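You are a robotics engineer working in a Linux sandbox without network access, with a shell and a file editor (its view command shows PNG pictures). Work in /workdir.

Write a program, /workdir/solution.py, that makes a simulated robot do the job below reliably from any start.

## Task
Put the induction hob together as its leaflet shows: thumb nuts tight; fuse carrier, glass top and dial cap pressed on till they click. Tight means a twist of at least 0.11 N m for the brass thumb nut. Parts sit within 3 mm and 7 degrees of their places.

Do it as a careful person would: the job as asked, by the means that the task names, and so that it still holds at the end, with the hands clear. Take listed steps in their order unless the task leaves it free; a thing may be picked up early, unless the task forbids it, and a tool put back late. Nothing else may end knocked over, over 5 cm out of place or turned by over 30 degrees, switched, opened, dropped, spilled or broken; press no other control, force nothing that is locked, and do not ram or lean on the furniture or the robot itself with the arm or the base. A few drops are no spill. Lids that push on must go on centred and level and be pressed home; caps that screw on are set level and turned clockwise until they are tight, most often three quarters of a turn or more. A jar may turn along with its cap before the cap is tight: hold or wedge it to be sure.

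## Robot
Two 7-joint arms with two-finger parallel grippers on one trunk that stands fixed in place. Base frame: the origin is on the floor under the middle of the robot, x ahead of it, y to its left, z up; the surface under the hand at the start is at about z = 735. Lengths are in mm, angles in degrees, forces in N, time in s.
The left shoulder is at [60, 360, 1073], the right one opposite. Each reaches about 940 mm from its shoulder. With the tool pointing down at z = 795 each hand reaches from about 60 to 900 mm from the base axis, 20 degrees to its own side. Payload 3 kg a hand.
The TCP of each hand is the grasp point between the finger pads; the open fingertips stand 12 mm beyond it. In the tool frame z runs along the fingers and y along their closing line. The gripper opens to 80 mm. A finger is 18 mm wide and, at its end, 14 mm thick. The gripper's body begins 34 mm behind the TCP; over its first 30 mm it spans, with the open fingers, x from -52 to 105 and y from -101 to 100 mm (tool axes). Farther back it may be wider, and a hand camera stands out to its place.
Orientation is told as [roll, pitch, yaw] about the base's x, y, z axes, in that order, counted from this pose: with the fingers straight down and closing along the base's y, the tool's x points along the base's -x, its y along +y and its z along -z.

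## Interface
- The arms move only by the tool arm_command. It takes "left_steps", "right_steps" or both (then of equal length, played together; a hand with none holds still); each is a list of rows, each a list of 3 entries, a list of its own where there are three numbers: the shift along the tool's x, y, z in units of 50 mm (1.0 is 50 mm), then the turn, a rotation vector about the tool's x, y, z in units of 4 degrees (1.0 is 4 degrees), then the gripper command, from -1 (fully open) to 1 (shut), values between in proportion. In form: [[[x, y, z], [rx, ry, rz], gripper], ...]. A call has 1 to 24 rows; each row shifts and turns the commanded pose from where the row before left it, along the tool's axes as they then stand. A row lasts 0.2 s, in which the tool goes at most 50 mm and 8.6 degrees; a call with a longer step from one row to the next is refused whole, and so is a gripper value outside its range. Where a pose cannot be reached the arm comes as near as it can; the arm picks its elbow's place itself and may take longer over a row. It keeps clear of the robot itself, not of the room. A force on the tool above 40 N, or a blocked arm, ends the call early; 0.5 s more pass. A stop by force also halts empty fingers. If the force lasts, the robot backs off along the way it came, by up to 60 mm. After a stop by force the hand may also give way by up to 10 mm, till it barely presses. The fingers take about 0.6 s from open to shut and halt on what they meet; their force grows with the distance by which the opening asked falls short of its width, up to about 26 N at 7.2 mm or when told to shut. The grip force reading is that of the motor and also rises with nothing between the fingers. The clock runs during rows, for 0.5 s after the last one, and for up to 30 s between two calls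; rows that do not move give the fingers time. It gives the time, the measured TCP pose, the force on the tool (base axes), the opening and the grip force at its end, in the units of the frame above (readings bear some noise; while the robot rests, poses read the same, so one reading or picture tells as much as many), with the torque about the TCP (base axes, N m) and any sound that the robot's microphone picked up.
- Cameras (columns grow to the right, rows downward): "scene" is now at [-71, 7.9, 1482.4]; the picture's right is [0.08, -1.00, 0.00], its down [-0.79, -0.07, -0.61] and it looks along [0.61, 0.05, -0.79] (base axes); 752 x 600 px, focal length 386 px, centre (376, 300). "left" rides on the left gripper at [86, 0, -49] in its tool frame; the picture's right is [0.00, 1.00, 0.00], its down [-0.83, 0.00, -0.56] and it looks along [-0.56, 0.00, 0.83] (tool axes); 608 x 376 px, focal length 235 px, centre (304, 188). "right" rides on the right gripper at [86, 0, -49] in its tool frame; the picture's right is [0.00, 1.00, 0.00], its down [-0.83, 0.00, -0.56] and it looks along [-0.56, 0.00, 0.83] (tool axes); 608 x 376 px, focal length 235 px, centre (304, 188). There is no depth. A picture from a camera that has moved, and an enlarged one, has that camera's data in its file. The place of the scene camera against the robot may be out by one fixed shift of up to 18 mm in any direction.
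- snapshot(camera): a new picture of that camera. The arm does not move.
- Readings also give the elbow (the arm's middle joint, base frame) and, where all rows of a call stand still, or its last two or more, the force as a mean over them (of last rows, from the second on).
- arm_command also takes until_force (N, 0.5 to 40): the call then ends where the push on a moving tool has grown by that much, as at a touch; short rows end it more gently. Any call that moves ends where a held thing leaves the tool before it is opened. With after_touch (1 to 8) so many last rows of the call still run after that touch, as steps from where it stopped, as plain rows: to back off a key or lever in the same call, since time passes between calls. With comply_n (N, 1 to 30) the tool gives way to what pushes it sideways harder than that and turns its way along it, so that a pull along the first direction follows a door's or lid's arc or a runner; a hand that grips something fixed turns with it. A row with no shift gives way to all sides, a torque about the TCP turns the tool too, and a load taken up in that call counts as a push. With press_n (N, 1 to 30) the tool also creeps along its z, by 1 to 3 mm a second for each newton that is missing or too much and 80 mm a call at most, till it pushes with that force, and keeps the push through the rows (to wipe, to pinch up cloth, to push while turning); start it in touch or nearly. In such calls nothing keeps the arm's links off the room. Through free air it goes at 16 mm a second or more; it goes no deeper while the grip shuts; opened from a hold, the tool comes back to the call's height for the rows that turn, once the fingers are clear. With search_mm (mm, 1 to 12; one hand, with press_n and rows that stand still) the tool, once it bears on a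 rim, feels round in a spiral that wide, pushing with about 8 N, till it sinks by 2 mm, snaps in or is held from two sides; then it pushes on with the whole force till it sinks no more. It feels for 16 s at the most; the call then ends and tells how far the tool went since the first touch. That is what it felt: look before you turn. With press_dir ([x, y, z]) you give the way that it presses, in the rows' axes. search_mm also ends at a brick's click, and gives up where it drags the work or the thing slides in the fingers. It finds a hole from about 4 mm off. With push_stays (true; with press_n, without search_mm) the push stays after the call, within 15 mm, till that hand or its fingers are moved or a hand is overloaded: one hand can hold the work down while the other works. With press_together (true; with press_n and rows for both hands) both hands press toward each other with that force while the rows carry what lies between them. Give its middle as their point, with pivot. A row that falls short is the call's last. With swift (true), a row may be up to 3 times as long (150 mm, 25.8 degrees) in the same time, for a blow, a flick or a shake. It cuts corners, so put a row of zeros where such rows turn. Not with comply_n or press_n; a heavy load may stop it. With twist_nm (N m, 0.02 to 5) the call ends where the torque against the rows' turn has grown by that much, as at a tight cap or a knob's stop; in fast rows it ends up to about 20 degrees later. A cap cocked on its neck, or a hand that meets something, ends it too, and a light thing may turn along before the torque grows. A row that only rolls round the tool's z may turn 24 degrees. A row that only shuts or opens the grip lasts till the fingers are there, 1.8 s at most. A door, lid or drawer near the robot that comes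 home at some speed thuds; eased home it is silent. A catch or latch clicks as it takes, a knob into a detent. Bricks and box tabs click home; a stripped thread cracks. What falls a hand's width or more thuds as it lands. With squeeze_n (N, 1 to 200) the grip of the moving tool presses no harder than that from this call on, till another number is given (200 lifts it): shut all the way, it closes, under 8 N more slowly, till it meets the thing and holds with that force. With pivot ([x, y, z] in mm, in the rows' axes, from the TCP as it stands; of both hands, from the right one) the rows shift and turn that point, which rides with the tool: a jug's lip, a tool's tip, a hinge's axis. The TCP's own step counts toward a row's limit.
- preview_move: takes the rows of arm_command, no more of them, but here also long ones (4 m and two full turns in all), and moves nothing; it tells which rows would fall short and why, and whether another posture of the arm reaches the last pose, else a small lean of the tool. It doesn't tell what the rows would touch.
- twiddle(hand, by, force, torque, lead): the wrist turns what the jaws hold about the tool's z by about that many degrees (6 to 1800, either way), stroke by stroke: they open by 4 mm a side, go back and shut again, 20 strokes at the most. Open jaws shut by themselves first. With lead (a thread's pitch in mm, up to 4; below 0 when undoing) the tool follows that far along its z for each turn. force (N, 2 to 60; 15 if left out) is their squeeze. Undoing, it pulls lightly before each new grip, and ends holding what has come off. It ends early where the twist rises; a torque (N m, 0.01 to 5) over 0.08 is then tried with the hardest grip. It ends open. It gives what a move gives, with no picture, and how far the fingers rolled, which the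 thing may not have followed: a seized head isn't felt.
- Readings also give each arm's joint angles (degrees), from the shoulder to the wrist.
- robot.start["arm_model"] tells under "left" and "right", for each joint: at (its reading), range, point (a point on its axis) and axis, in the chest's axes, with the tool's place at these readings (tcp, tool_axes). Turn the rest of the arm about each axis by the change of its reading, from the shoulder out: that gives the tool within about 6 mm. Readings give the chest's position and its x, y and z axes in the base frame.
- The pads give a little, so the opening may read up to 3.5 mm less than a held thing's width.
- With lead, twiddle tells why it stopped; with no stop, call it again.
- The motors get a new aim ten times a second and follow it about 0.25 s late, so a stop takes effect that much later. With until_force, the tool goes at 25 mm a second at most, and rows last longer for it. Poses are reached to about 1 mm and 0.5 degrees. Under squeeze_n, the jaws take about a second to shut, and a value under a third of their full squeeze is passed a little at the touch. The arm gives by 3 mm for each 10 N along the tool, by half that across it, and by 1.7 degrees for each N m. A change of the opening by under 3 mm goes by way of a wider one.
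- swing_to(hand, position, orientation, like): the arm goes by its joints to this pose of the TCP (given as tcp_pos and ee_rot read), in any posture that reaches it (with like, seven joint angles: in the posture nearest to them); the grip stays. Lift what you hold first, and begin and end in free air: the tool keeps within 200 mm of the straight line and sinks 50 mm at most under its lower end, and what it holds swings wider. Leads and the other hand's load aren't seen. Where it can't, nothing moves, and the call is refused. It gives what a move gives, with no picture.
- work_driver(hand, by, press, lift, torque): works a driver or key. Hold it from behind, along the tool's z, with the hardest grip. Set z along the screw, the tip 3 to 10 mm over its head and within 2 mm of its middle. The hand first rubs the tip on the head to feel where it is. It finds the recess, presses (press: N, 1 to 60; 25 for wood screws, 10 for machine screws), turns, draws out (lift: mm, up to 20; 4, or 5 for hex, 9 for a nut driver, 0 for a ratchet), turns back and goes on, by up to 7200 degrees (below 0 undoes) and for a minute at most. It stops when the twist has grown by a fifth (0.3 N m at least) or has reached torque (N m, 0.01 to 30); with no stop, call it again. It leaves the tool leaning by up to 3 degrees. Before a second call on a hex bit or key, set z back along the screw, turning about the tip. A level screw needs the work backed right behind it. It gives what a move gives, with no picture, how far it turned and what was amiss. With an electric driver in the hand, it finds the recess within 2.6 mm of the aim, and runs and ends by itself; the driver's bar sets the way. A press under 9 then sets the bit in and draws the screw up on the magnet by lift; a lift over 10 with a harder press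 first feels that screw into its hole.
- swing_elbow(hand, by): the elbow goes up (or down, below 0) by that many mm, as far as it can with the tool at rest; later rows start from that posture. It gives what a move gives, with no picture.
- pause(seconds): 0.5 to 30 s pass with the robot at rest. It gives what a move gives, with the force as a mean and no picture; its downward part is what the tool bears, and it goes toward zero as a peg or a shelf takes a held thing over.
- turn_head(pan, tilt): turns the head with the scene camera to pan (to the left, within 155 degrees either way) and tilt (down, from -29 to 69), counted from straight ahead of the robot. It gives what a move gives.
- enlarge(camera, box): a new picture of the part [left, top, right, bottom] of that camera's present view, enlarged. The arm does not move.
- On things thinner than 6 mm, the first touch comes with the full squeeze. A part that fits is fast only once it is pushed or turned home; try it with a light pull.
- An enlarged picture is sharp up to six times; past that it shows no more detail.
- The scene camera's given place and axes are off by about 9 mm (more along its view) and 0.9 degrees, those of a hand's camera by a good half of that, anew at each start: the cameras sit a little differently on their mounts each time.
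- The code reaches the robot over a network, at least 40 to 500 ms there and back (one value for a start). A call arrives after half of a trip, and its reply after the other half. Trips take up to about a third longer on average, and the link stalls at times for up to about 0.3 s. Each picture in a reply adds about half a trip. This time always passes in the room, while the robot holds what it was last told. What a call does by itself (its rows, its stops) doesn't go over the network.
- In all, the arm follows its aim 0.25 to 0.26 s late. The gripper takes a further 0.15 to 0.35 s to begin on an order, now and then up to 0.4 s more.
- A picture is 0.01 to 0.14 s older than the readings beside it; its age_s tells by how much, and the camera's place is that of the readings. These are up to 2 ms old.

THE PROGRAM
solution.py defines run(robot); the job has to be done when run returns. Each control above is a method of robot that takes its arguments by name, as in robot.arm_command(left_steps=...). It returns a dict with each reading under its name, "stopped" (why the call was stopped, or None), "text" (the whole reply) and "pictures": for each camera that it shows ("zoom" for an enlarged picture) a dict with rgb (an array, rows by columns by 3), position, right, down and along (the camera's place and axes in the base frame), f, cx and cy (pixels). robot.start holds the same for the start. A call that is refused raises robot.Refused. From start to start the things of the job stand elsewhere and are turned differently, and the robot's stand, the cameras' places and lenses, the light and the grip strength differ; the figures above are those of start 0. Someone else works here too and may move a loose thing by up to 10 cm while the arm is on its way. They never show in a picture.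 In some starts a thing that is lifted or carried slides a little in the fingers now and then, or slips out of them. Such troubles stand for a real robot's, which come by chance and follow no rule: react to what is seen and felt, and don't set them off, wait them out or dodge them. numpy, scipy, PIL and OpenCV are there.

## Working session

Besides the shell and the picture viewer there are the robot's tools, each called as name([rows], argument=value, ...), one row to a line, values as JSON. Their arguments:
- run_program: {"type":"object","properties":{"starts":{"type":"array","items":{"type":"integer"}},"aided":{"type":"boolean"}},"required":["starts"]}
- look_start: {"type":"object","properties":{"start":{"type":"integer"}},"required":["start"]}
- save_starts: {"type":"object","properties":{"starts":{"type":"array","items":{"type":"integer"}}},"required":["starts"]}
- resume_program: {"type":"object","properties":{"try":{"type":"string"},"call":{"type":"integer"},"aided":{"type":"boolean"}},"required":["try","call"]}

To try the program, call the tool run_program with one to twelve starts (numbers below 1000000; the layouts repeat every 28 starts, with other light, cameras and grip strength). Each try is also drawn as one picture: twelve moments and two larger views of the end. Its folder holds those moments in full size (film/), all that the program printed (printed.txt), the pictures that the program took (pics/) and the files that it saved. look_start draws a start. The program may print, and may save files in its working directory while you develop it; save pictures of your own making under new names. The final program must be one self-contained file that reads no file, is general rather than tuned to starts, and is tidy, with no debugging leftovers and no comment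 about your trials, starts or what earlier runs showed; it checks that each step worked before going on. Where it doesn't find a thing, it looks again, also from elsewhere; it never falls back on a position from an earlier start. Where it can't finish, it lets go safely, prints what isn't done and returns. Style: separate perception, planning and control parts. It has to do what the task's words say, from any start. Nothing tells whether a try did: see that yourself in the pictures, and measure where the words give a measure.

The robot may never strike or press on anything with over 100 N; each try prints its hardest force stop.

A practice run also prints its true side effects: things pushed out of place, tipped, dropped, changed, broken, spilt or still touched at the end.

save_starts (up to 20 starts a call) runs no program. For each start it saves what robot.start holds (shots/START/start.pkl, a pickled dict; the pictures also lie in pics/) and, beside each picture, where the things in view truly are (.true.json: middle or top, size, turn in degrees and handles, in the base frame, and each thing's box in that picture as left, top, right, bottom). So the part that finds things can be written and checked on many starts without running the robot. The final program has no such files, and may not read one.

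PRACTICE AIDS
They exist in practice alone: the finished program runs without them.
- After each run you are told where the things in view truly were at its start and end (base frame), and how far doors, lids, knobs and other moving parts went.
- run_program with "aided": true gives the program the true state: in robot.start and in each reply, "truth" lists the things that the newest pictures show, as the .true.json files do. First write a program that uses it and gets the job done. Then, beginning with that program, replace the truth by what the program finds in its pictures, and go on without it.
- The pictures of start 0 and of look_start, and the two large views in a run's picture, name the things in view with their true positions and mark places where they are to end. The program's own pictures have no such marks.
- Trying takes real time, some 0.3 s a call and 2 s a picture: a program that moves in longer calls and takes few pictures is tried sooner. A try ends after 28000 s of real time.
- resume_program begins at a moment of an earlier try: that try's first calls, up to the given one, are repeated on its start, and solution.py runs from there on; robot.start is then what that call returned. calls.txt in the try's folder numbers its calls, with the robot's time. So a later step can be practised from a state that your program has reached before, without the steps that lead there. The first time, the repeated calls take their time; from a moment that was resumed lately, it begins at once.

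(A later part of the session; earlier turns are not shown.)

```bash
cd /workdir; cat src/e_find.py
```

```text
# ======================================================================================
# Perception: finding the table and the things on it by colour and silhouette
# ======================================================================================

@dataclass
class Table:
    """The table top: a rectangle whose x axis points away from the robot."""
    pose: np.ndarray
    half: np.ndarray

    @property
    def z(self):
        return self.pose[2, 3]

    def outline(self, margin=0.0, far=None):
        x, y = self.half + margin
        back = x if far is None else self.half[0] + far
        return apply(self.pose, [(-x, -y, 0), (back, -y, 0), (back, y, 0), (-x, y, 0)])

    def inset(self, points):
        """How far each point lies inside the table's edge."""
        return (self.half - np.abs(apply(inverse(self.pose), points)[..., :2])).min(-1)

    def grid(self, step, inset=0.0):
        xs, ys = (spaced(inset - half, half - inset, step) for half in self.half)
        return apply(self.pose, [(x, y, 0) for x in xs for y in ys])


# Mean and spread of each tone's log(red / green), log(blue / green) and log(green), less the table's.
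TONES = {"table": ((0, 0, -0.15), (0.022, 0.035, 0.45)),
         "dark": ((0.09, 0.15, -1.35), (0.08, 0.10, 0.42)), "glass": ((0.13, 0.15, -0.8), (0.05, 0.07, 0.8)),
         "grey": ((0.09, 0.17, -0.38), (0.035, 0.05, 0.36)), "metal": ((0.14, 0.11, -0.15), (0.04, 0.05, 0.42)),
         "white": ((0.14, 0.10, 0.15), (0.04, 0.05, 0.25)), "print": ((0.15, 0.10, -0.1), (0.05, 0.07, 0.7)),
         "brass": ((0.27, -0.5, -0.25), (0.09, 0.26, 0.45)), "yellow": ((0.31, -0.55, -0.05), (0.06, 0.25, 0.3)),
         "copper": ((0.9, -0.4, -1.25), (0.28, 0.25, 0.5)), "red": ((0.72, 0.06, -0.8), (0.26, 0.09, 0.45)),
         "green": ((-0.85, -0.43, -0.15), (0.32, 0.15, 0.3)), "wood": ((0.38, -0.22, -0.15), (0.08, 0.12, 0.42))}
LABELS = {tone: index for index, tone in enumerate([*TONES, "hole"])}


def colours(rgb):
    red, green, blue = cv2.split(np.log(cv2.GaussianBlur(rgb, (0, 0), 0.6).astype(np.float32) + 10))
    return cv2.merge([red - green, blue - green, green])


def table_colour(picture, within=None):
    """The colour of the table: the greenest of the large, even areas (within the mask, if one is given)."""
    colour = colours(picture.rgb)
    rough = cv2.morphologyEx(colour, cv2.MORPH_GRADIENT, np.ones((5, 5)))
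    even = (rough[..., 2] < 0.15) & (colour[..., 2] > 3.9) & (True if within is None else within)
    values = colour[even]
    if len(values) < 200:
        return None
    counts, *edges = np.histogram2d(values[:, 0], values[:, 1], 100, [(-0.5, 0.5)] * 2)
    counts = ndimage.gaussian_filter(counts, 1.2)
    peaks = np.argwhere((counts == ndimage.maximum_filter(counts, 7)) & (counts > 0.04 * counts.max()))
    hue = min(edges[0][peaks] + 0.005, key=lambda peak: peak[0] + 0.3 * peak[1])
    return np.median(values[np.abs(values[:, :2] - hue).max(1) < 0.03], axis=0)


def likeness(colour, tone):
    """From 0 to 1: how well each pixel, less the table's colour, suits the tone."""
    mean, spread = (np.float32(v) for v in TONES[tone])
    off = (colour - mean) / spread
    return 1 / (1 + (np.einsum("ijk,ijk->ij", off, off) / 7) ** 2)


def find_table(pictures, z, within=None):
    """The least rectangle round what the pictures show of the table's colour."""
    points = []
    for picture in pictures:
        area = None if within is None else area_of(picture, within.outline(60))
        colour = table_colour(picture, area)
        if colour is None:
            continue
        mask = (likeness(colours(picture.rgb) - colour, "table") > 0.4) & (True if area is None else area)
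        mask = cv2.morphologyEx(mask.astype(np.uint8), cv2.MORPH_OPEN, np.ones((5, 5)))
        _, labels, stats, _ = cv2.connectedComponentsWithStats(mask)
        pixels = np.argwhere((mask > 0) & (stats[labels, cv2.CC_STAT_AREA] > 700))[::3, ::-1]
        points.append(picture.on_plane(pixels, z)[:, :2])
    centre, size, angle = cv2.minAreaRect(np.vstack(points).astype(np.float32))
    quarter = max(range(4), key=lambda k: heading(angle + 90 * k)[:2] @ centre)
    return Table(flat_pose(*centre, z, angle + 90 * quarter), np.roll(size, quarter) / 2)


def area_of(picture, corners):
    """The pixels that show a flat polygon."""
    mask = np.zeros(picture.rgb.shape[:2], np.uint8)
    rim = np.linspace(corners, np.roll(corners, 1, 0), 30).reshape(-1, 3)
    rim = rim[apply(inverse(picture.pose), rim)[:, 2] > 20]
    if len(rim):
        fill(mask, picture.project(rim).clip(-9e3, 9e3), 1)
    return mask > 0


def fill(image, pixels, value):
    cv2.fillConvexPoly(image, cv2.convexHull((pixels * 8 + 0.5).astype(np.int32)), value, shift=3)


def paint(image, picture, bodies, corner=(0, 0), shrink=1):
    """Draws the tones of the bodies into a picture of labels, the lowest solids first."""
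    solids = []
    for body in bodies:
        points = apply(body.pose, body.shape.corners)
        pixels = picture.project(points) / shrink - corner
        for solid, part in zip(body.shape.solids, body.shape.parts):
            top = solid.pose[:3, 3] + np.sign(body.pose[2, 2]) * (solid.half[2] + 0.1 * solid.flat) * UP
            solids.append((body.pose[2, 3] + top[2] * body.pose[2, 2] if abs(body.pose[2, 2]) > 0.7
                           else points[part, 2].max(), pixels[part], solid.tone))
    for _, pixels, tone in sorted(solids, key=lambda solid: solid[0]):
        fill(image, pixels - 0.5 * unit(pixels - pixels.mean(0)), LABELS[tone])
    return image


class Evidence:
    """What the colours of one picture say, given the table and the bodies that are already known."""

    def __init__(self, picture, table, known=()):
        self.picture = picture
        self.hidden = cv2.dilate(paint(np.zeros(picture.rgb.shape[:2], np.uint8), picture, picture.screens),
                                 np.ones((7, 7))) > 0
        self.on_table = area_of(picture, table.outline(-3)) & ~self.hidden
        colour = table_colour(picture, self.on_table)
        colour = colours(picture.rgb) - (table_colour(picture) if colour is None else colour)
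        self.likeness = functools.lru_cache(maxsize=None)(functools.partial(likeness, colour))
        plain = cv2.morphologyEx(np.uint8((self.likeness("table") > 0.6) & self.on_table), cv2.MORPH_OPEN, np.ones((5, 5)))
        border = self.on_table & ~area_of(picture, table.outline(-25))
        if plain.any():
            fill(plain, np.argwhere(plain)[:, ::-1], 1)
        self.on_table &= ~border | (plain > 0)
        self.explain(known)

    def explain(self, known):
        labels = paint(np.zeros(self.hidden.shape, np.uint8), self.picture, known)
        explained = np.where(self.on_table | (labels > 0), 0, 0.6).astype(np.float32)
        for tone, label in LABELS.items():
            near = cv2.dilate((labels == label).astype(np.uint8), np.ones((3, 3))) > 0
            if near.any():
                explained = np.maximum(explained, near * (self.likeness(tone) if tone in TONES else np.float32(1)))
        self.layers = {(None, 1): np.where(self.hidden, 0, 1 - explained)}

    def layer(self, tone, shrink=1):
        """For each pixel: how much better a thing of this tone would explain it; for no tone, how odd it is."""
        if (tone, shrink) not in self.layers:
            if shrink > 1:
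                layer = cv2.blur(self.layer(tone), (shrink, shrink))[::shrink, ::shrink].copy()
            else:
                like, odd = self.likeness(tone), self.layer(None)
                layer = np.where(self.hidden, 0, like * odd - (1 - like) * (1 - 0.8 * odd))
            self.layers[tone, shrink] = layer
        return self.layers[tone, shrink]

    def size(self, shape, point):
        """About how many pixels a shape spans at a point."""
        depth = max(apply(inverse(self.picture.pose), point)[2], 20)
        return np.sqrt(np.prod((shape.high - shape.low)[:2])) * self.picture.focal / depth

    def match(self, bodies, reach):
        """Slides each silhouette by up to a share of its size: its best score, at most 1, and the body there."""
        shape, middle = bodies[0].shape, self.picture.project(bodies[0].centre)
        size = self.size(shape, bodies[0].centre)
        shrink = int(np.ceil(size / 30))
        reach = int(reach * size / shrink) + 1
        hulls = self.picture.project(np.vstack([apply(body.pose, shape.hull) for body in bodies]))
        side = fft.next_fast_len(int(2 * (min(np.abs(hulls - middle).max() / shrink, 80) + reach + 4)), real=True)
        corner = np.round(middle / shrink - side / 2)
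        window = np.float32([[1, 0, -corner[0]], [0, 1, -corner[1]]])
        spectra = fft.rfft2([cv2.warpAffine(self.layer(tone, shrink), window, (side, side), flags=cv2.INTER_NEAREST)
                             for tone in [None, *shape.tones]])
        found = []
        for body in bodies:
            labels = paint(np.zeros((side, side), np.uint8), self.picture, [body], corner, shrink)
            inside = np.sign(labels)
            ring = cv2.dilate(inside, np.ones((7, 7))) - cv2.dilate(inside, np.ones((3, 3)))
            weights = np.float32([ring * (-0.5 * inside.sum() / max(ring.sum(), 1)), *(labels == LABELS[t] for t in shape.tones)])
            scores = fft.irfft2((spectra * fft.rfft2(weights).conj()).sum(0), (side, side)) / max(inside.sum(), 1)
            _, score, _, at = cv2.minMaxLoc(np.roll(scores, (reach, reach), (0, 1))[:2 * reach + 1, :2 * reach + 1])
            moved = self.picture.on_plane(middle + shrink * np.subtract(at, reach), body.centre[2])
            found.append((score, Body(body.kind, shifted(body.pose, moved - self.picture.on_plane(middle, body.centre[2])))))
        return found

    def spots(self, shape, z):
        """Points at the height z near which the colours suit the shape, each with its promise."""
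        size = self.size(shape, self.picture.on_plane(np.array(self.hidden.shape[::-1]) / 2, z))
        shrink = int(np.ceil(size / 16))
        suits = np.max([self.layer(tone, shrink) for tone in shape.tones], axis=0).clip(0)
        suits = cv2.GaussianBlur(suits, (0, 0), size / shrink / 3) - 0.6 * cv2.GaussianBlur(suits, (0, 0), size / shrink)
        suits *= cv2.dilate(np.uint8(self.on_table), np.ones((9, 9)))[::shrink, ::shrink]
        peaks = np.argwhere((suits > 0.1) & (suits == cv2.dilate(suits, np.ones((11, 11)))))
        return [(suits[row, column], self.picture.on_plane((shrink * column, shrink * row), z)) for row, column in peaks]

    def clarity(self, points, known):
        """How well the picture shows the points: unhidden, large, and from above."""
        way = self.picture.eye - points.mean(0)
        sharp = min(3.0, self.picture.focal / np.linalg.norm(way))
        return self.picture.shows(points, known).mean() ** 2 * unit(way)[2] ** 2 * sharp ** 0.5


def resting(kind, attitude, spot, yaw):
    """The pose of a thing that lies in the given attitude with its middle over the spot."""
    shape, rotation = SHAPES[kind], turn("z", yaw) @ attitude
    middle = rotation @ shape.centre
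    return pose_of(spot - np.array([middle[0], middle[1], (shape.hull @ rotation[2]).min()]), rotation)


def guesses(kind, evidences, known, floor, attitudes):
    """Scored bodies whose silhouettes suit the pictures; floor gives the height on which a thing lies at a point."""
    shape, spots, found = SHAPES[kind], [], []
    for evidence in evidences:
        for promise, spot in evidence.spots(shape, floor(None) + shape.centre[2]):
            spot = evidence.picture.on_plane(evidence.picture.project(spot), floor(spot) + shape.centre[2])
            round_it = spot + [0.7 * shape.radius * heading(angle) + shape.centre[2] * UP for angle in range(0, 360, 45)]
            spots.append((promise * evidence.clarity(round_it, known), evidence, spot - shape.centre[2] * UP))
    taken = []
    for promise, evidence, spot in sorted(spots, key=lambda item: -item[0]):
        repeats = sum(np.linalg.norm(spot - other) < shape.radius for other in taken)
        if repeats > 1 or len(taken) > 1200 / max(shape.radius, 70) or promise < 0.02:
            continue
        taken.append(spot)
        tried = evidence.match([Body(kind, resting(kind, attitude, spot, yaw))
                                for attitude in attitudes for yaw in yaws(kind, attitude)], 0.6)
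        best = max(score for score, _ in tried)
        found += [item for item in tried if item[0] > max(0.12, best - 0.1)]
    return found


def yaws(kind, attitude):
    period = SYMMETRY.get(kind, 360) if abs(attitude[2, 2]) > 0.99 else 360
    return spaced(0, period, np.clip(600 / SHAPES[kind].radius, 8, 20))


def distinct(scored, most):
    """The best of the scored bodies, without near repeats."""
    kept = []
    for _, body in sorted(scored, key=lambda item: -item[0]):
        if len(kept) < most and not any(alike(body, other, 0.4 * body.shape.radius, 25) for other in kept):
            kept.append(body)
    return kept


def alike(one, other, near, turned):
    if np.linalg.norm(one.centre - other.centre) > near or one.pose[:3, 2] @ other.pose[:3, 2] < 0.97:
        return False
    period = SYMMETRY.get(one.kind, 360)
    return period == 0 or abs(wrap(yaw_of(inverse(one.pose) @ other.pose), period)) < turned


def merit(body, evidences, known):
    """Fits a guessed body to the pictures that show it best, and rates it from 0 to 1."""
    points = body.cloud[::len(body.shape.cloud) // 40]
    ranked = sorted(((evidence.clarity(points, known), k) for k, evidence in enumerate(evidences)), reverse=True)
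    chosen = [evidences[k] for value, k in ranked[:2] if value >= 0.5 * ranked[0][0]]
    span = np.clip(body.shape.radius / 10, 3, 16)
    borne = fit({body: LYING}, [e.picture for e in chosen], known, np.geomspace(span, 1, 3 + int(span / 6)))[body].borne
    return max(0.0, np.mean([evidence.match([body], 0)[0][0] for evidence in chosen])) ** 0.5 * borne


def overlap(one, other):
    """The share of one body that lies in the other."""
    if np.linalg.norm(one.centre - other.centre) > one.shape.radius + other.shape.radius:
        return 0.0
    return float((other.shape.gap(apply(inverse(other.pose) @ one.pose, one.shape.skin[::3])) < 1.0).mean())


def recognise(wanted, evidences, known, floor, attitudes=attitudes, least=0.3):
    """Finds as many of the wanted kinds as the pictures show, the surest first: {body: merit}."""
    for evidence in evidences:
        evidence.explain(known)
    rated = []
    for kind in set(wanted):
        scored = guesses(kind, evidences, known, floor, attitudes(kind))
        rated += [(merit(body, evidences, known), body) for body in distinct(scored, 3 + 2 * wanted.count(kind))]
    found = {}
    for rating, body in sorted(rated, key=lambda item: -item[0] * item[1].shape.radius ** 0.15):
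        free = all(max(overlap(body, other), overlap(other, body)) < 0.2 for other in found)
        if rating > least and free and [b.kind for b in found].count(body.kind) < wanted.count(body.kind):
            found[body] = rating
    recognise.rated = rated
    return found


def find_leaflet(evidences, table):
    """Places the leaflet so that all views see print on it, and some view sees past its rim."""
    sheet, foot = (solid.pose for solid in SHAPES["leaflet"].solids)

    def probes(out):
        rim = [apply(sheet, [(x, 0, -149 - out) for x in spaced(-210, 210, 50)])]
        for side in (210 + out, -210 - out):
            rim += [apply(sheet, [(side, 0, z) for z in (-130, -90, -40, 30)]), apply(foot, [(side, y, 0) for y in (-60, 0, 60)])]
        return np.maximum(np.vstack(rim), (-np.inf, -np.inf, 0))

    def solidity(points):
        value = np.full(points.shape[:-1], 2.0, np.float32)
        for evidence in evidences:
            layer = np.where(evidence.hidden, 2, evidence.layer("print"))
            value = np.minimum(value, sample(layer, evidence.picture.project(points), 2))
        return np.where(value > 1, 0, value)

    spots, angles = table.grid(24, 80), np.arange(0, 360, 7.5)
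    for margin in (22, 10, 5):
        scores = [solidity(spots[:, None] + probes(-margin) @ turn("z", yaw).T).mean(1)
                  - 0.5 * solidity(spots[:, None] + probes(margin) @ turn("z", yaw).T).mean(1) for yaw in angles]
        row, column = np.unravel_index(np.argmax(scores), np.shape(scores))
        spot, yaw, steps = spots[column], angles[row], np.linspace(-1.2, 1.2, 9) * margin
        spots, angles = spot + [(x, y, 0) for x in steps for y in steps], yaw + steps / 3
    return Body("leaflet", flat_pose(*spot, yaw)) if np.max(scores) > 0.5 else None


def odd_spots(evidences, table, known):
    """Places on the table where every view shows something that the known bodies do not explain."""
    step = 3
    xs, ys = (np.arange(8 - half, half - 8, step) for half in table.half)
    points = apply(table.pose, np.stack([*np.meshgrid(xs, ys), np.full((len(ys), len(xs)), 6.0)], -1))
    least = np.full(points.shape[:2], 2.0, np.float32)
    for evidence in evidences:
        evidence.explain(known)
        covered = evidence.hidden | (paint(np.zeros(evidence.hidden.shape, np.uint8), evidence.picture, known) > 0)
        least = np.minimum(least, sample(np.where(covered, 2, evidence.layer(None)), evidence.picture.project(points), 2))
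    mask = cv2.morphologyEx(np.uint8((least > 0.75) & (least <= 1)), cv2.MORPH_OPEN, np.ones((2, 2)))
    _, labels, stats, _ = cv2.connectedComponentsWithStats(mask)
    areas = stats[1:, cv2.CC_STAT_AREA] * step ** 2
    return [points[labels == k + 1].mean(0) for k in np.argsort(-areas) if areas[k] > 130]
```

```bash
cd /workdir; cat src/f_reach.py src/g_relief.py src/h_plan.py
```

```text
# ======================================================================================
# Planning: what the arms reach and what the hands would touch
# ======================================================================================

CAMERA_IN_TOOL = pose_of((85.8, 0, -48.7), turn("y", -34.2) @ turn("z", 90))


@dataclass
class Posture:
    """An arm's joint angles for one pose of its tool, and how far they are from being strained."""
    joints: np.ndarray
    elbow: np.ndarray
    wrist: np.ndarray
    slack: float
    strain: float


class Reach:
    """Inverse kinematics of one arm, for postures with the elbow up."""
    UPPER, FORE, OFFSET, WRIST_SIDE, WRIST_BACK = 316.0, 384.0, 82.5, 88.0, 207.0

    def __init__(self, side, model, chest):
        self.sign = 1 if side == "right" else -1
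        self.shoulder = np.add(chest, model["point"][0])
        self.limits = np.array(model["range"], float)

    def span(self, point):
        return float(np.linalg.norm((np.asarray(point) - self.shoulder)[:2]))

    def polar(self, tool, joints):
        """A pose as span, bearing, height, lean and twist: the terms in which the arm moves smoothly."""
        outward = bearing(tool[:3, 3] - self.shoulder)
        lean = lean_of(tool)
        about = outward - self.sign * joints[6]
        twist = about + wrap(yaw_of(lean.T @ tool[:3, :3] @ TOOL_DOWN) - about)
        tip = turn("z", -outward) @ to_rotvec(lean)
        return np.array([self.span(tool[:3, 3]), outward, tool[2, 3], tip[0], tip[1], twist])

    def from_polar(self, polar):
        span, outward, z, *tip, twist = polar
        lean = from_rotvec(turn("z", outward) @ [*tip, 0])
        return pose_of((*(self.shoulder + span * heading(outward))[:2], z), lean @ turn("z", twist) @ TOOL_DOWN)

    def arc(self, start, start_joints, goal, goal_joints, level=False):
        """Poses round the shoulder, turning the way that the last joint allows; if level, a load does not tip."""
        a, b = self.polar(start, start_joints), self.polar(goal, goal_joints)
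        count = int(max(distance(start, goal) / 42, (abs(b[5] - a[5]) + np.degrees(np.linalg.norm((b - a)[3:5]))) / 8))
        shares = np.linspace(0, 1, count + 2)[1:]
        poses = [self.from_polar(a + share * (b - a)) for share in shares]
        if level:
            twist = b[5] - a[5] + wrap(yaw_of(goal[:3, :3] @ start[:3, :3].T) - b[5] + a[5])
            poses = [pose_of(pose[:3, 3], turn("z", share * twist) @ start[:3, :3]) for pose, share in zip(poses, shares)]
        return poses

    def solve(self, tool):
        """The least strained posture that reaches the pose, or None."""
        def dot(a, b):
            return (a * b).sum(-1)

        def swept(a, b, axis):
            return np.degrees(np.arctan2(dot(np.cross(a, b), axis), dot(a, b)))

        x, y, z = tool[:3, :3].T
        outward = tool[:3, 3] - self.shoulder
        roll = np.degrees(np.arctan2(outward @ y, -outward @ x)) + np.tile(np.arange(-120, 121, 6.0), 2)
        side = -np.outer(np.cos(np.radians(roll)), x) + np.outer(np.sin(np.radians(roll)), y)
        wrist = tool[:3, 3] - self.WRIST_BACK * z - self.WRIST_SIDE * side
        length = np.linalg.norm(self.shoulder - wrist, axis=1)
        home = (self.shoulder - wrist) / length[:, None]
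        upper, fore = np.hypot(self.UPPER, self.OFFSET), np.hypot(self.FORE, self.OFFSET)
        kink_upper, kink_fore = np.arctan2(self.OFFSET, self.UPPER), np.arctan2(self.OFFSET, self.FORE)
        at_wrist = np.arccos(np.clip((length ** 2 + fore ** 2 - upper ** 2) / (2 * length * fore), -1, 1))
        at_elbow = np.arccos(np.clip((upper ** 2 + fore ** 2 - length ** 2) / (2 * upper * fore), -1, 1))
        share = np.cos(at_wrist + kink_fore) / np.maximum(np.hypot(dot(home, side), home @ z), 1e-6)
        branch = np.repeat([1, -1], len(roll) // 2)
        bend = np.arctan2(-home @ z, -dot(home, side)) + branch * np.arccos(np.clip(share, -1, 1))
        back = -np.cos(bend)[:, None] * side - np.sin(bend)[:, None] * z
        hinge = unit(np.cross(home, back))
        elbow = wrist + fore * (np.cos(at_wrist)[:, None] * home + np.sin(at_wrist)[:, None] * np.cross(hinge, home))
        chord = unit(elbow - self.shoulder)
        arm = np.cos(kink_upper) * chord - np.sin(kink_upper) * np.cross(hinge, chord)
        ahead = np.where(dot(arm[:, :2], -home[:, :2]) >= 0, 1.0, -1.0)
        pan = np.arctan2(ahead * arm[:, 1], ahead * arm[:, 0])
        pitch_axis = np.stack([-np.sin(pan), np.cos(pan), 0 * pan], 1)
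        joints = np.stack([
            self.sign * np.degrees(pan), ahead * np.degrees(np.arccos(arm[:, 2])),
            self.sign * swept(pitch_axis, hinge, arm), np.degrees(np.pi - at_elbow + kink_upper + kink_fore),
            self.sign * swept(hinge, np.cross(side, z), -back), wrap(90 - np.degrees(bend) - 70) + 70,
            wrap(self.sign * roll - self.limits[6].mean()) + self.limits[6].mean()], 1)
        slack = np.minimum(joints - self.limits[:, 0], self.limits[:, 1] - joints).min(1)
        slack = np.minimum(slack, upper + fore - length)
        lifted = unit(elbow - wrist - dot(elbow - wrist, home)[:, None] * home)[:, 2]
        level = np.linalg.norm(home[:, :2], axis=1)
        swivel = np.degrees(np.arccos(np.clip(lifted / np.maximum(level, 0.3), -1, 1)))
        good = (np.abs(share) <= 1) & (slack > 0) & (swivel < 55) & (np.abs(joints[:, 4]) < 100)
        if not good.any():
            return None
        strain = np.where(good, swivel / 60 + np.abs(joints[:, 4]) / 200 + 3 * np.exp(-slack / 8), np.inf)
        best = strain.argmin()
        return Posture(joints[best], elbow[best], wrist[best], float(slack[best]), float(strain[best]))


def lean_of(tool):
    """The least rotation that takes a tool pointing straight down to this tool's direction."""
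    axis = np.cross(-UP, tool[:3, 2])
    return from_rotvec(unit(axis) * np.arctan2(np.linalg.norm(axis), -tool[2, 2]))



class Relief:
    """A height map of the table and all that stands on it, with copies grown by the safety margins.

    What lies round the table is not known: the hands stay high there, and never pass its far edge.
    Cover is the height up to which things not yet seen may stand on it.
    """
    MARGINS = (1, 3, 6, 14)
    OVERHANG = 160

    def __init__(self, table, bodies, cover=0.0):
        self.table, self.bodies = table, list(bodies)
        half = table.half + self.OVERHANG + 20
        self.to_cells = pose_of((*half, 0)) @ inverse(table.pose)
        self.tenths = np.full(np.int32(2 * half), 20000, np.int16)
        self._fill(table.outline(200, far=-5), table.z + max(cover, 110))
        self._fill(table.outline(self.OVERHANG, far=-5), table.z + cover)
        for top, points in sorted((prism for body in bodies for prism in self._prisms(body)), key=lambda p: p[0]):
            self._fill(points, top)
        self._grown = {0: self.tenths}

    @staticmethod
    def _prisms(body):
        for solid in body.shape.bulk:
            corners = apply(body.pose, solid.corners)
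            if np.ptp(corners[:, 2]) < 60:
                yield corners[:, 2].max(), corners
            else:
                points = body.cloud
                yield from ((z + 8, points[points[:, 2] > z - 8]) for z in np.arange(corners[:, 2].min(), corners[:, 2].max(), 8))

    def _fill(self, points, top):
        fill(self.tenths, apply(self.to_cells, points)[:, 1::-1], round(10 * (top - self.table.z)))

    def height(self, points, margin):
        if margin not in self._grown:
            kernel = cv2.getStructuringElement(cv2.MORPH_ELLIPSE if margin < 8 else cv2.MORPH_RECT, (2 * margin + 1,) * 2)
            self._grown[margin] = cv2.dilate(self.tenths, kernel)
        cells = np.clip(np.round(apply(self.to_cells, points)[..., :2]).astype(int), 0, np.subtract(self.tenths.shape, 1))
        return self.table.z + self._grown[margin][cells[..., 0], cells[..., 1]] / 10

    def headroom(self, points, margin):
        return float((points[:, 2] - self.height(points, margin)).min())

    def room(self, points, below=0.5):
        """The widest margin that the points keep to all sides; 0 where they would touch."""
        kept = 0
        for margin in self.MARGINS:
            if self.headroom(points, margin) < below:
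                break
            kept = margin
        return kept


def arm_points(tool, posture):
    """Points on the underside of the wrist and the forearm."""
    flange = apply(tool, (0, 0, -150))
    centres = np.vstack([flange, np.linspace(apply(tool, (0, 0, -207)), posture.wrist, 2),
                         np.linspace(posture.wrist, posture.elbow, 6)[1:]])
    ball = np.array([heading(a) * np.cos(dip) - np.sin(dip) * UP for a in range(0, 360, 30) for dip in (0, 0.8)] + [-UP])
    return (centres[:, None] + 62 * ball).reshape(-1, 3)


@dataclass
class Stance:
    """A hand at a pose that it reaches without touching anything, and what that costs in risk."""
    tool: np.ndarray
    posture: Posture
    cost: float


def stance(reach, tool, opening, relief):
    """Judges a pose of a hand; None where it is not possible."""
    room = relief.room(apply(tool, hand_points(round(opening))))
    posture = reach.solve(tool) if room else None
    if posture is None or posture.slack < 2 or relief.headroom(arm_points(tool, posture), 14) < 0:
        return None
    return Stance(tool, posture, posture.strain + 2.0 / room)


def arms_apart(one, other):
    lines = [np.vstack([np.linspace(s.tool[:3, 3], s.posture.wrist, 4), np.linspace(s.posture.wrist, s.posture.elbow, 6)])
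             for s in (one, other)]
    return np.linalg.norm(lines[0][:, None] - lines[1], axis=-1).min() > 190


CRADLE_OPENING = 50


def cradle(corner, rotation):
    """The tool's pose, in the glass's frame, at which its open pads straddle a corner of the glass."""
    half = SHAPES["glass"].high
    pads = sorted((np.array(list(itertools.product((-9, 9), (side * CRADLE_OPENING / 2,), (-6.5, 11.5)))) @ rotation.T
                   for side in (1, -1)), key=lambda pad: -corner[0] * pad[:, 0].mean())
    x, y = (corner[k] * (half[k] - (corner[k] * pads[k][:, k]).min()) for k in (0, 1))
    tips = [pads[k][(corner[k] * pads[k][:, k] + 0.01 * pads[k][:, 2]).argmin(), 2] for k in (0, 1)]
    return pose_of((x, y, 10.5 - np.mean(tips)), rotation)


def plan_cradles(reaches, poses, relief):
    """The cheapest two grips, at opposite corners, that hold the glass at all the poses: (cost, grips) or None."""
    def options(reach, corner):
        corners = [apply(pose, np.multiply(corner + (0,), SHAPES["glass"].high)) for pose in poses]
        farthest = int(np.argmax([reach.span(point) for point in corners]))
        outward = bearing(corners[farthest] - reach.shoulder) - yaw_of(poses[farthest])
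        inward = bearing(corner) + 180
        found = []
        for lean, camera, towards in itertools.product((0, 9, 18, 27), (0, 180), (outward, outward + wrap(inward - outward) / 2)):
            off = np.radians(towards - inward)
            if (lean == 0 and towards != outward) or lean * abs(np.sin(off)) > 15 or lean * np.cos(off) < -7:
                continue
            tipped = turn("z", towards) @ turn("y", -lean) @ turn("z", -towards)
            grip = cradle(corner, tipped @ turn("z", inward + camera) @ TOOL_DOWN)
            stances = []
            for pose in poses:
                stances.append(stance(reach, shifted(pose @ grip, -6 * pose[:3, :3] @ heading(inward)), CRADLE_OPENING, relief))
                if stances[-1] is None or reach.solve(pose @ grip) is None:
                    break
            else:
                if np.ptp([s.posture.joints[6] for s in stances]) < 170:
                    found.append((max(s.cost for s in stances) + lean / 25 + camera / 120, grip, stances))
        return min(found, key=lambda option: option[0], default=None)

    plans = []
    for corner in itertools.product((1, -1), repeat=2):
        left = options(reaches[0], corner)
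        right = left and options(reaches[1], (-corner[0], -corner[1]))
        if right and all(map(arms_apart, left[2], right[2])):
            plans.append((left[0] + right[0], (left[1], right[1])))
    return min(plans, key=lambda plan: plan[0], default=None)


@dataclass(eq=False)
class Grip:
    """A tool pose in the frame of the thing that it holds."""
    tool: np.ndarray
    handle: Handle
    lean: float
    cost: float

    def opening(self, margin):
        return min(80.0, self.handle.width + 2 * margin)


PAD = np.array([(x, 0, z) for x in spaced(-9, 9, 1) for z in spaced(-6.5, 11.7, 1)])


@functools.lru_cache(maxsize=None)
def grips_of(kind):
    """All grips on a thing's handles, with the tool leaning about its closing line; the best first."""
    found = []
    for rank, handle in enumerate(HANDLES[kind]):
        bearings = range(0, 360, 30) if handle.closing is None else (handle.closing, handle.closing + 180)
        for closing, lean in itertools.product(bearings, (0, 10, -10, 19, -19, 28, -28, 38, 47)):
            rotation = turn("z", closing - 90) @ turn("y", lean) @ TOOL_DOWN
            pad = PAD @ rotation.T
            height = handle.tips - pad[:, 2].min() + 0.5
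            middle = pad[pad[:, 2] + height < handle.top].mean(0)
            grip = Grip(pose_of((handle.x - middle[0], handle.y - middle[1], height), rotation), handle, lean,
                        0.25 * rank + abs(lean) / (30 if handle.closing is not None else 18))
            if SHAPES[kind].gap(apply(grip.tool, hand_points(round(grip.opening(2))))).min() > 0:
                found.append(grip)
    return sorted(found, key=lambda grip: grip.cost)


@dataclass
class Carry:
    """One hand takes a thing with one grip and sets it down at a pose."""
    reach: Reach
    grip: Grip
    goal: np.ndarray
    cost: float


def pick_stance(reach, grip, pose, relief):
    """The cost of taking a thing, and the opening to come with; None where it is not possible."""
    for margin, cost in ((6, 0), (3, 0.4)):
        found = stance(reach, pose @ grip.tool, grip.opening(margin), relief)
        if found:
            return found.cost + cost, grip.opening(margin)
    return None


def takers(reaches, body, relief, most=40):
    """The cheapest ways to take a body: (cost, reach, grip)."""
    found = []
    for reach in reaches:
        if reach.span(body.centre) < 960 + body.shape.radius:
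            tried = ((pick_stance(reach, grip, body.pose, relief), grip) for grip in grips_of(body.kind))
            found += itertools.islice(((at[0] + grip.cost, reach, grip) for at, grip in tried if at), most)
    return sorted(found, key=lambda taker: taker[0])


def plan_carry(options, goals, relief, allowed=lambda grip: True):
    """The cheapest of the ways to take a thing that also sets it down at one of the goals."""
    best = None
    for (cost, reach, grip), goal in itertools.product(options, goals):
        if best and cost + 0.15 > best.cost:
            break
        there = allowed(grip) and stance(reach, raised(goal, grip.handle.short) @ grip.tool, grip.opening(2), relief)
        if there and (best is None or cost + there.cost < best.cost):
            best = Carry(reach, grip, goal, cost + there.cost)
    return best


def free_spots(shape, relief, reaches):
    """Points of the table with room for a shape at any turn; those clear of all else and easy to reach first."""
    table = relief.table
    spots = table.grid(15, 25)
    clear = cv2.distanceTransform(np.uint8(relief.tenths <= 0), cv2.DIST_L2, 5)
    room = clear[tuple(np.round(apply(relief.to_cells, spots)[:, :2]).astype(int).T)]
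    room = np.minimum(room, table.inset(spots) + 0.4 * shape.radius) - np.linalg.norm(shape.hull[:, :2], axis=1).max()
    spans = np.array([[reach.span(spot) for reach in reaches] for spot in spots])
    cost = 40 / np.maximum(room, 1) + np.maximum(spans.min(1) - 680, 0) / 40 + np.maximum(spans.max(1) - 740, 0) / 300
    chosen = []
    for k in np.argsort(cost):
        if room[k] > 6 and spans[k].min() < 820 and all(np.linalg.norm(spots[k] - other) > 35 for other in chosen):
            chosen.append(spots[k])
            yield spots[k]


def plan_staging(reaches, body, relief, onward):
    """A carry to a free spot of the table, such that onward(body there) holds."""
    options = takers(reaches, body, relief, 12)
    angles = range(0, 360, 30) if SYMMETRY.get(body.kind, 360) else (0, 90, 180, 270)
    for spot in itertools.islice(free_spots(body.shape, relief, reaches), 30):
        carries = [plan_carry(options, [flat_pose(*spot, yaw)], relief) for yaw in angles]
        for carry in sorted(filter(None, carries), key=lambda carry: carry.cost)[:6]:
            if onward(Body(body.kind, carry.goal)):
                return carry
    return None


def plan_view(reach, point, far, relief, present, facing=None, lowest=0.0):
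    """A stance from which the hand's camera, about that far away, has the point in the middle of its view."""
    outward, options = bearing(point - reach.shoulder), []
    for back, roll, lean in itertools.product((0, 14, 28, 42), range(0, 360, 30), (14, 24, 34)):
        sight = turn("z", outward) @ turn("y", -back)
        rotation = sight @ turn("z", roll) @ turn("y", lean) @ TOOL_DOWN
        tool = pose_of(point + far * sight[:, 2] - rotation @ CAMERA_IN_TOOL[:3, 3], rotation)
        turned = abs(wrap(roll - facing)) / 25 if facing is not None else angle_between(tool, present) / 150
        options.append((back / 12 + (34 - lean) / 40 + turned, raised(tool, max(0.0, lowest - tool[2, 3]))))
    best = None
    for cost, tool in sorted(options, key=lambda option: option[0]):
        if best and cost > best.cost:
            break
        eye = apply(tool, CAMERA_IN_TOOL[:3, 3])
        if reach.span(tool[:3, 3]) < 320 or relief.headroom(apply(tool, hand_points(80)), 14) < 25:
            continue
        found = stance(reach, tool, 80, relief)
        if found and found.posture.slack > 6:
            found.cost += cost + 3 * any(b.hides(point[None], eye)[0] for b in relief.bodies if b.shape.radius > 150)
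            best = found if best is None or found.cost < best.cost else best
    return best


def plan_route(reach, start, joints, goal, points, relief, level=False):
    """Up, round the shoulder and down again, as low as the points that ride with the tool allow.

    Gives the poses, the posture over the goal, and whether the arm can follow the poses between.
    """
    floors = [relief.headroom(apply(pose, points), 14) for pose in (start, goal)]
    if distance(start, goal) < 60 and angle_between(start, goal) < 20 and min(floors) > 8:
        return [goal], reach.solve(goal), True
    for height in np.arange(min(start[2, 3], goal[2, 3]), relief.table.z + 460, 12):
        first, last = (raised(pose, max(0.0, height - pose[2, 3])) for pose in (start, goal))
        posture = reach.solve(last) if min(relief.headroom(apply(p, points), 14) for p in (first, last)) > 14 else None
        if posture is None:
            continue
        arc = reach.arc(first, joints, last, posture.joints, level)
        if all(relief.headroom(apply(pose, points), 14) > 14 for pose in arc):
            postures = [(pose, reach.solve(pose)) for pose in arc[::2]]
            if all(relief.headroom(arm_points(*pair), 14) > 0 for pair in postures if pair[1]):
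                return [first, *arc, goal], posture, all(pair[1] for pair in postures)
    return None
```

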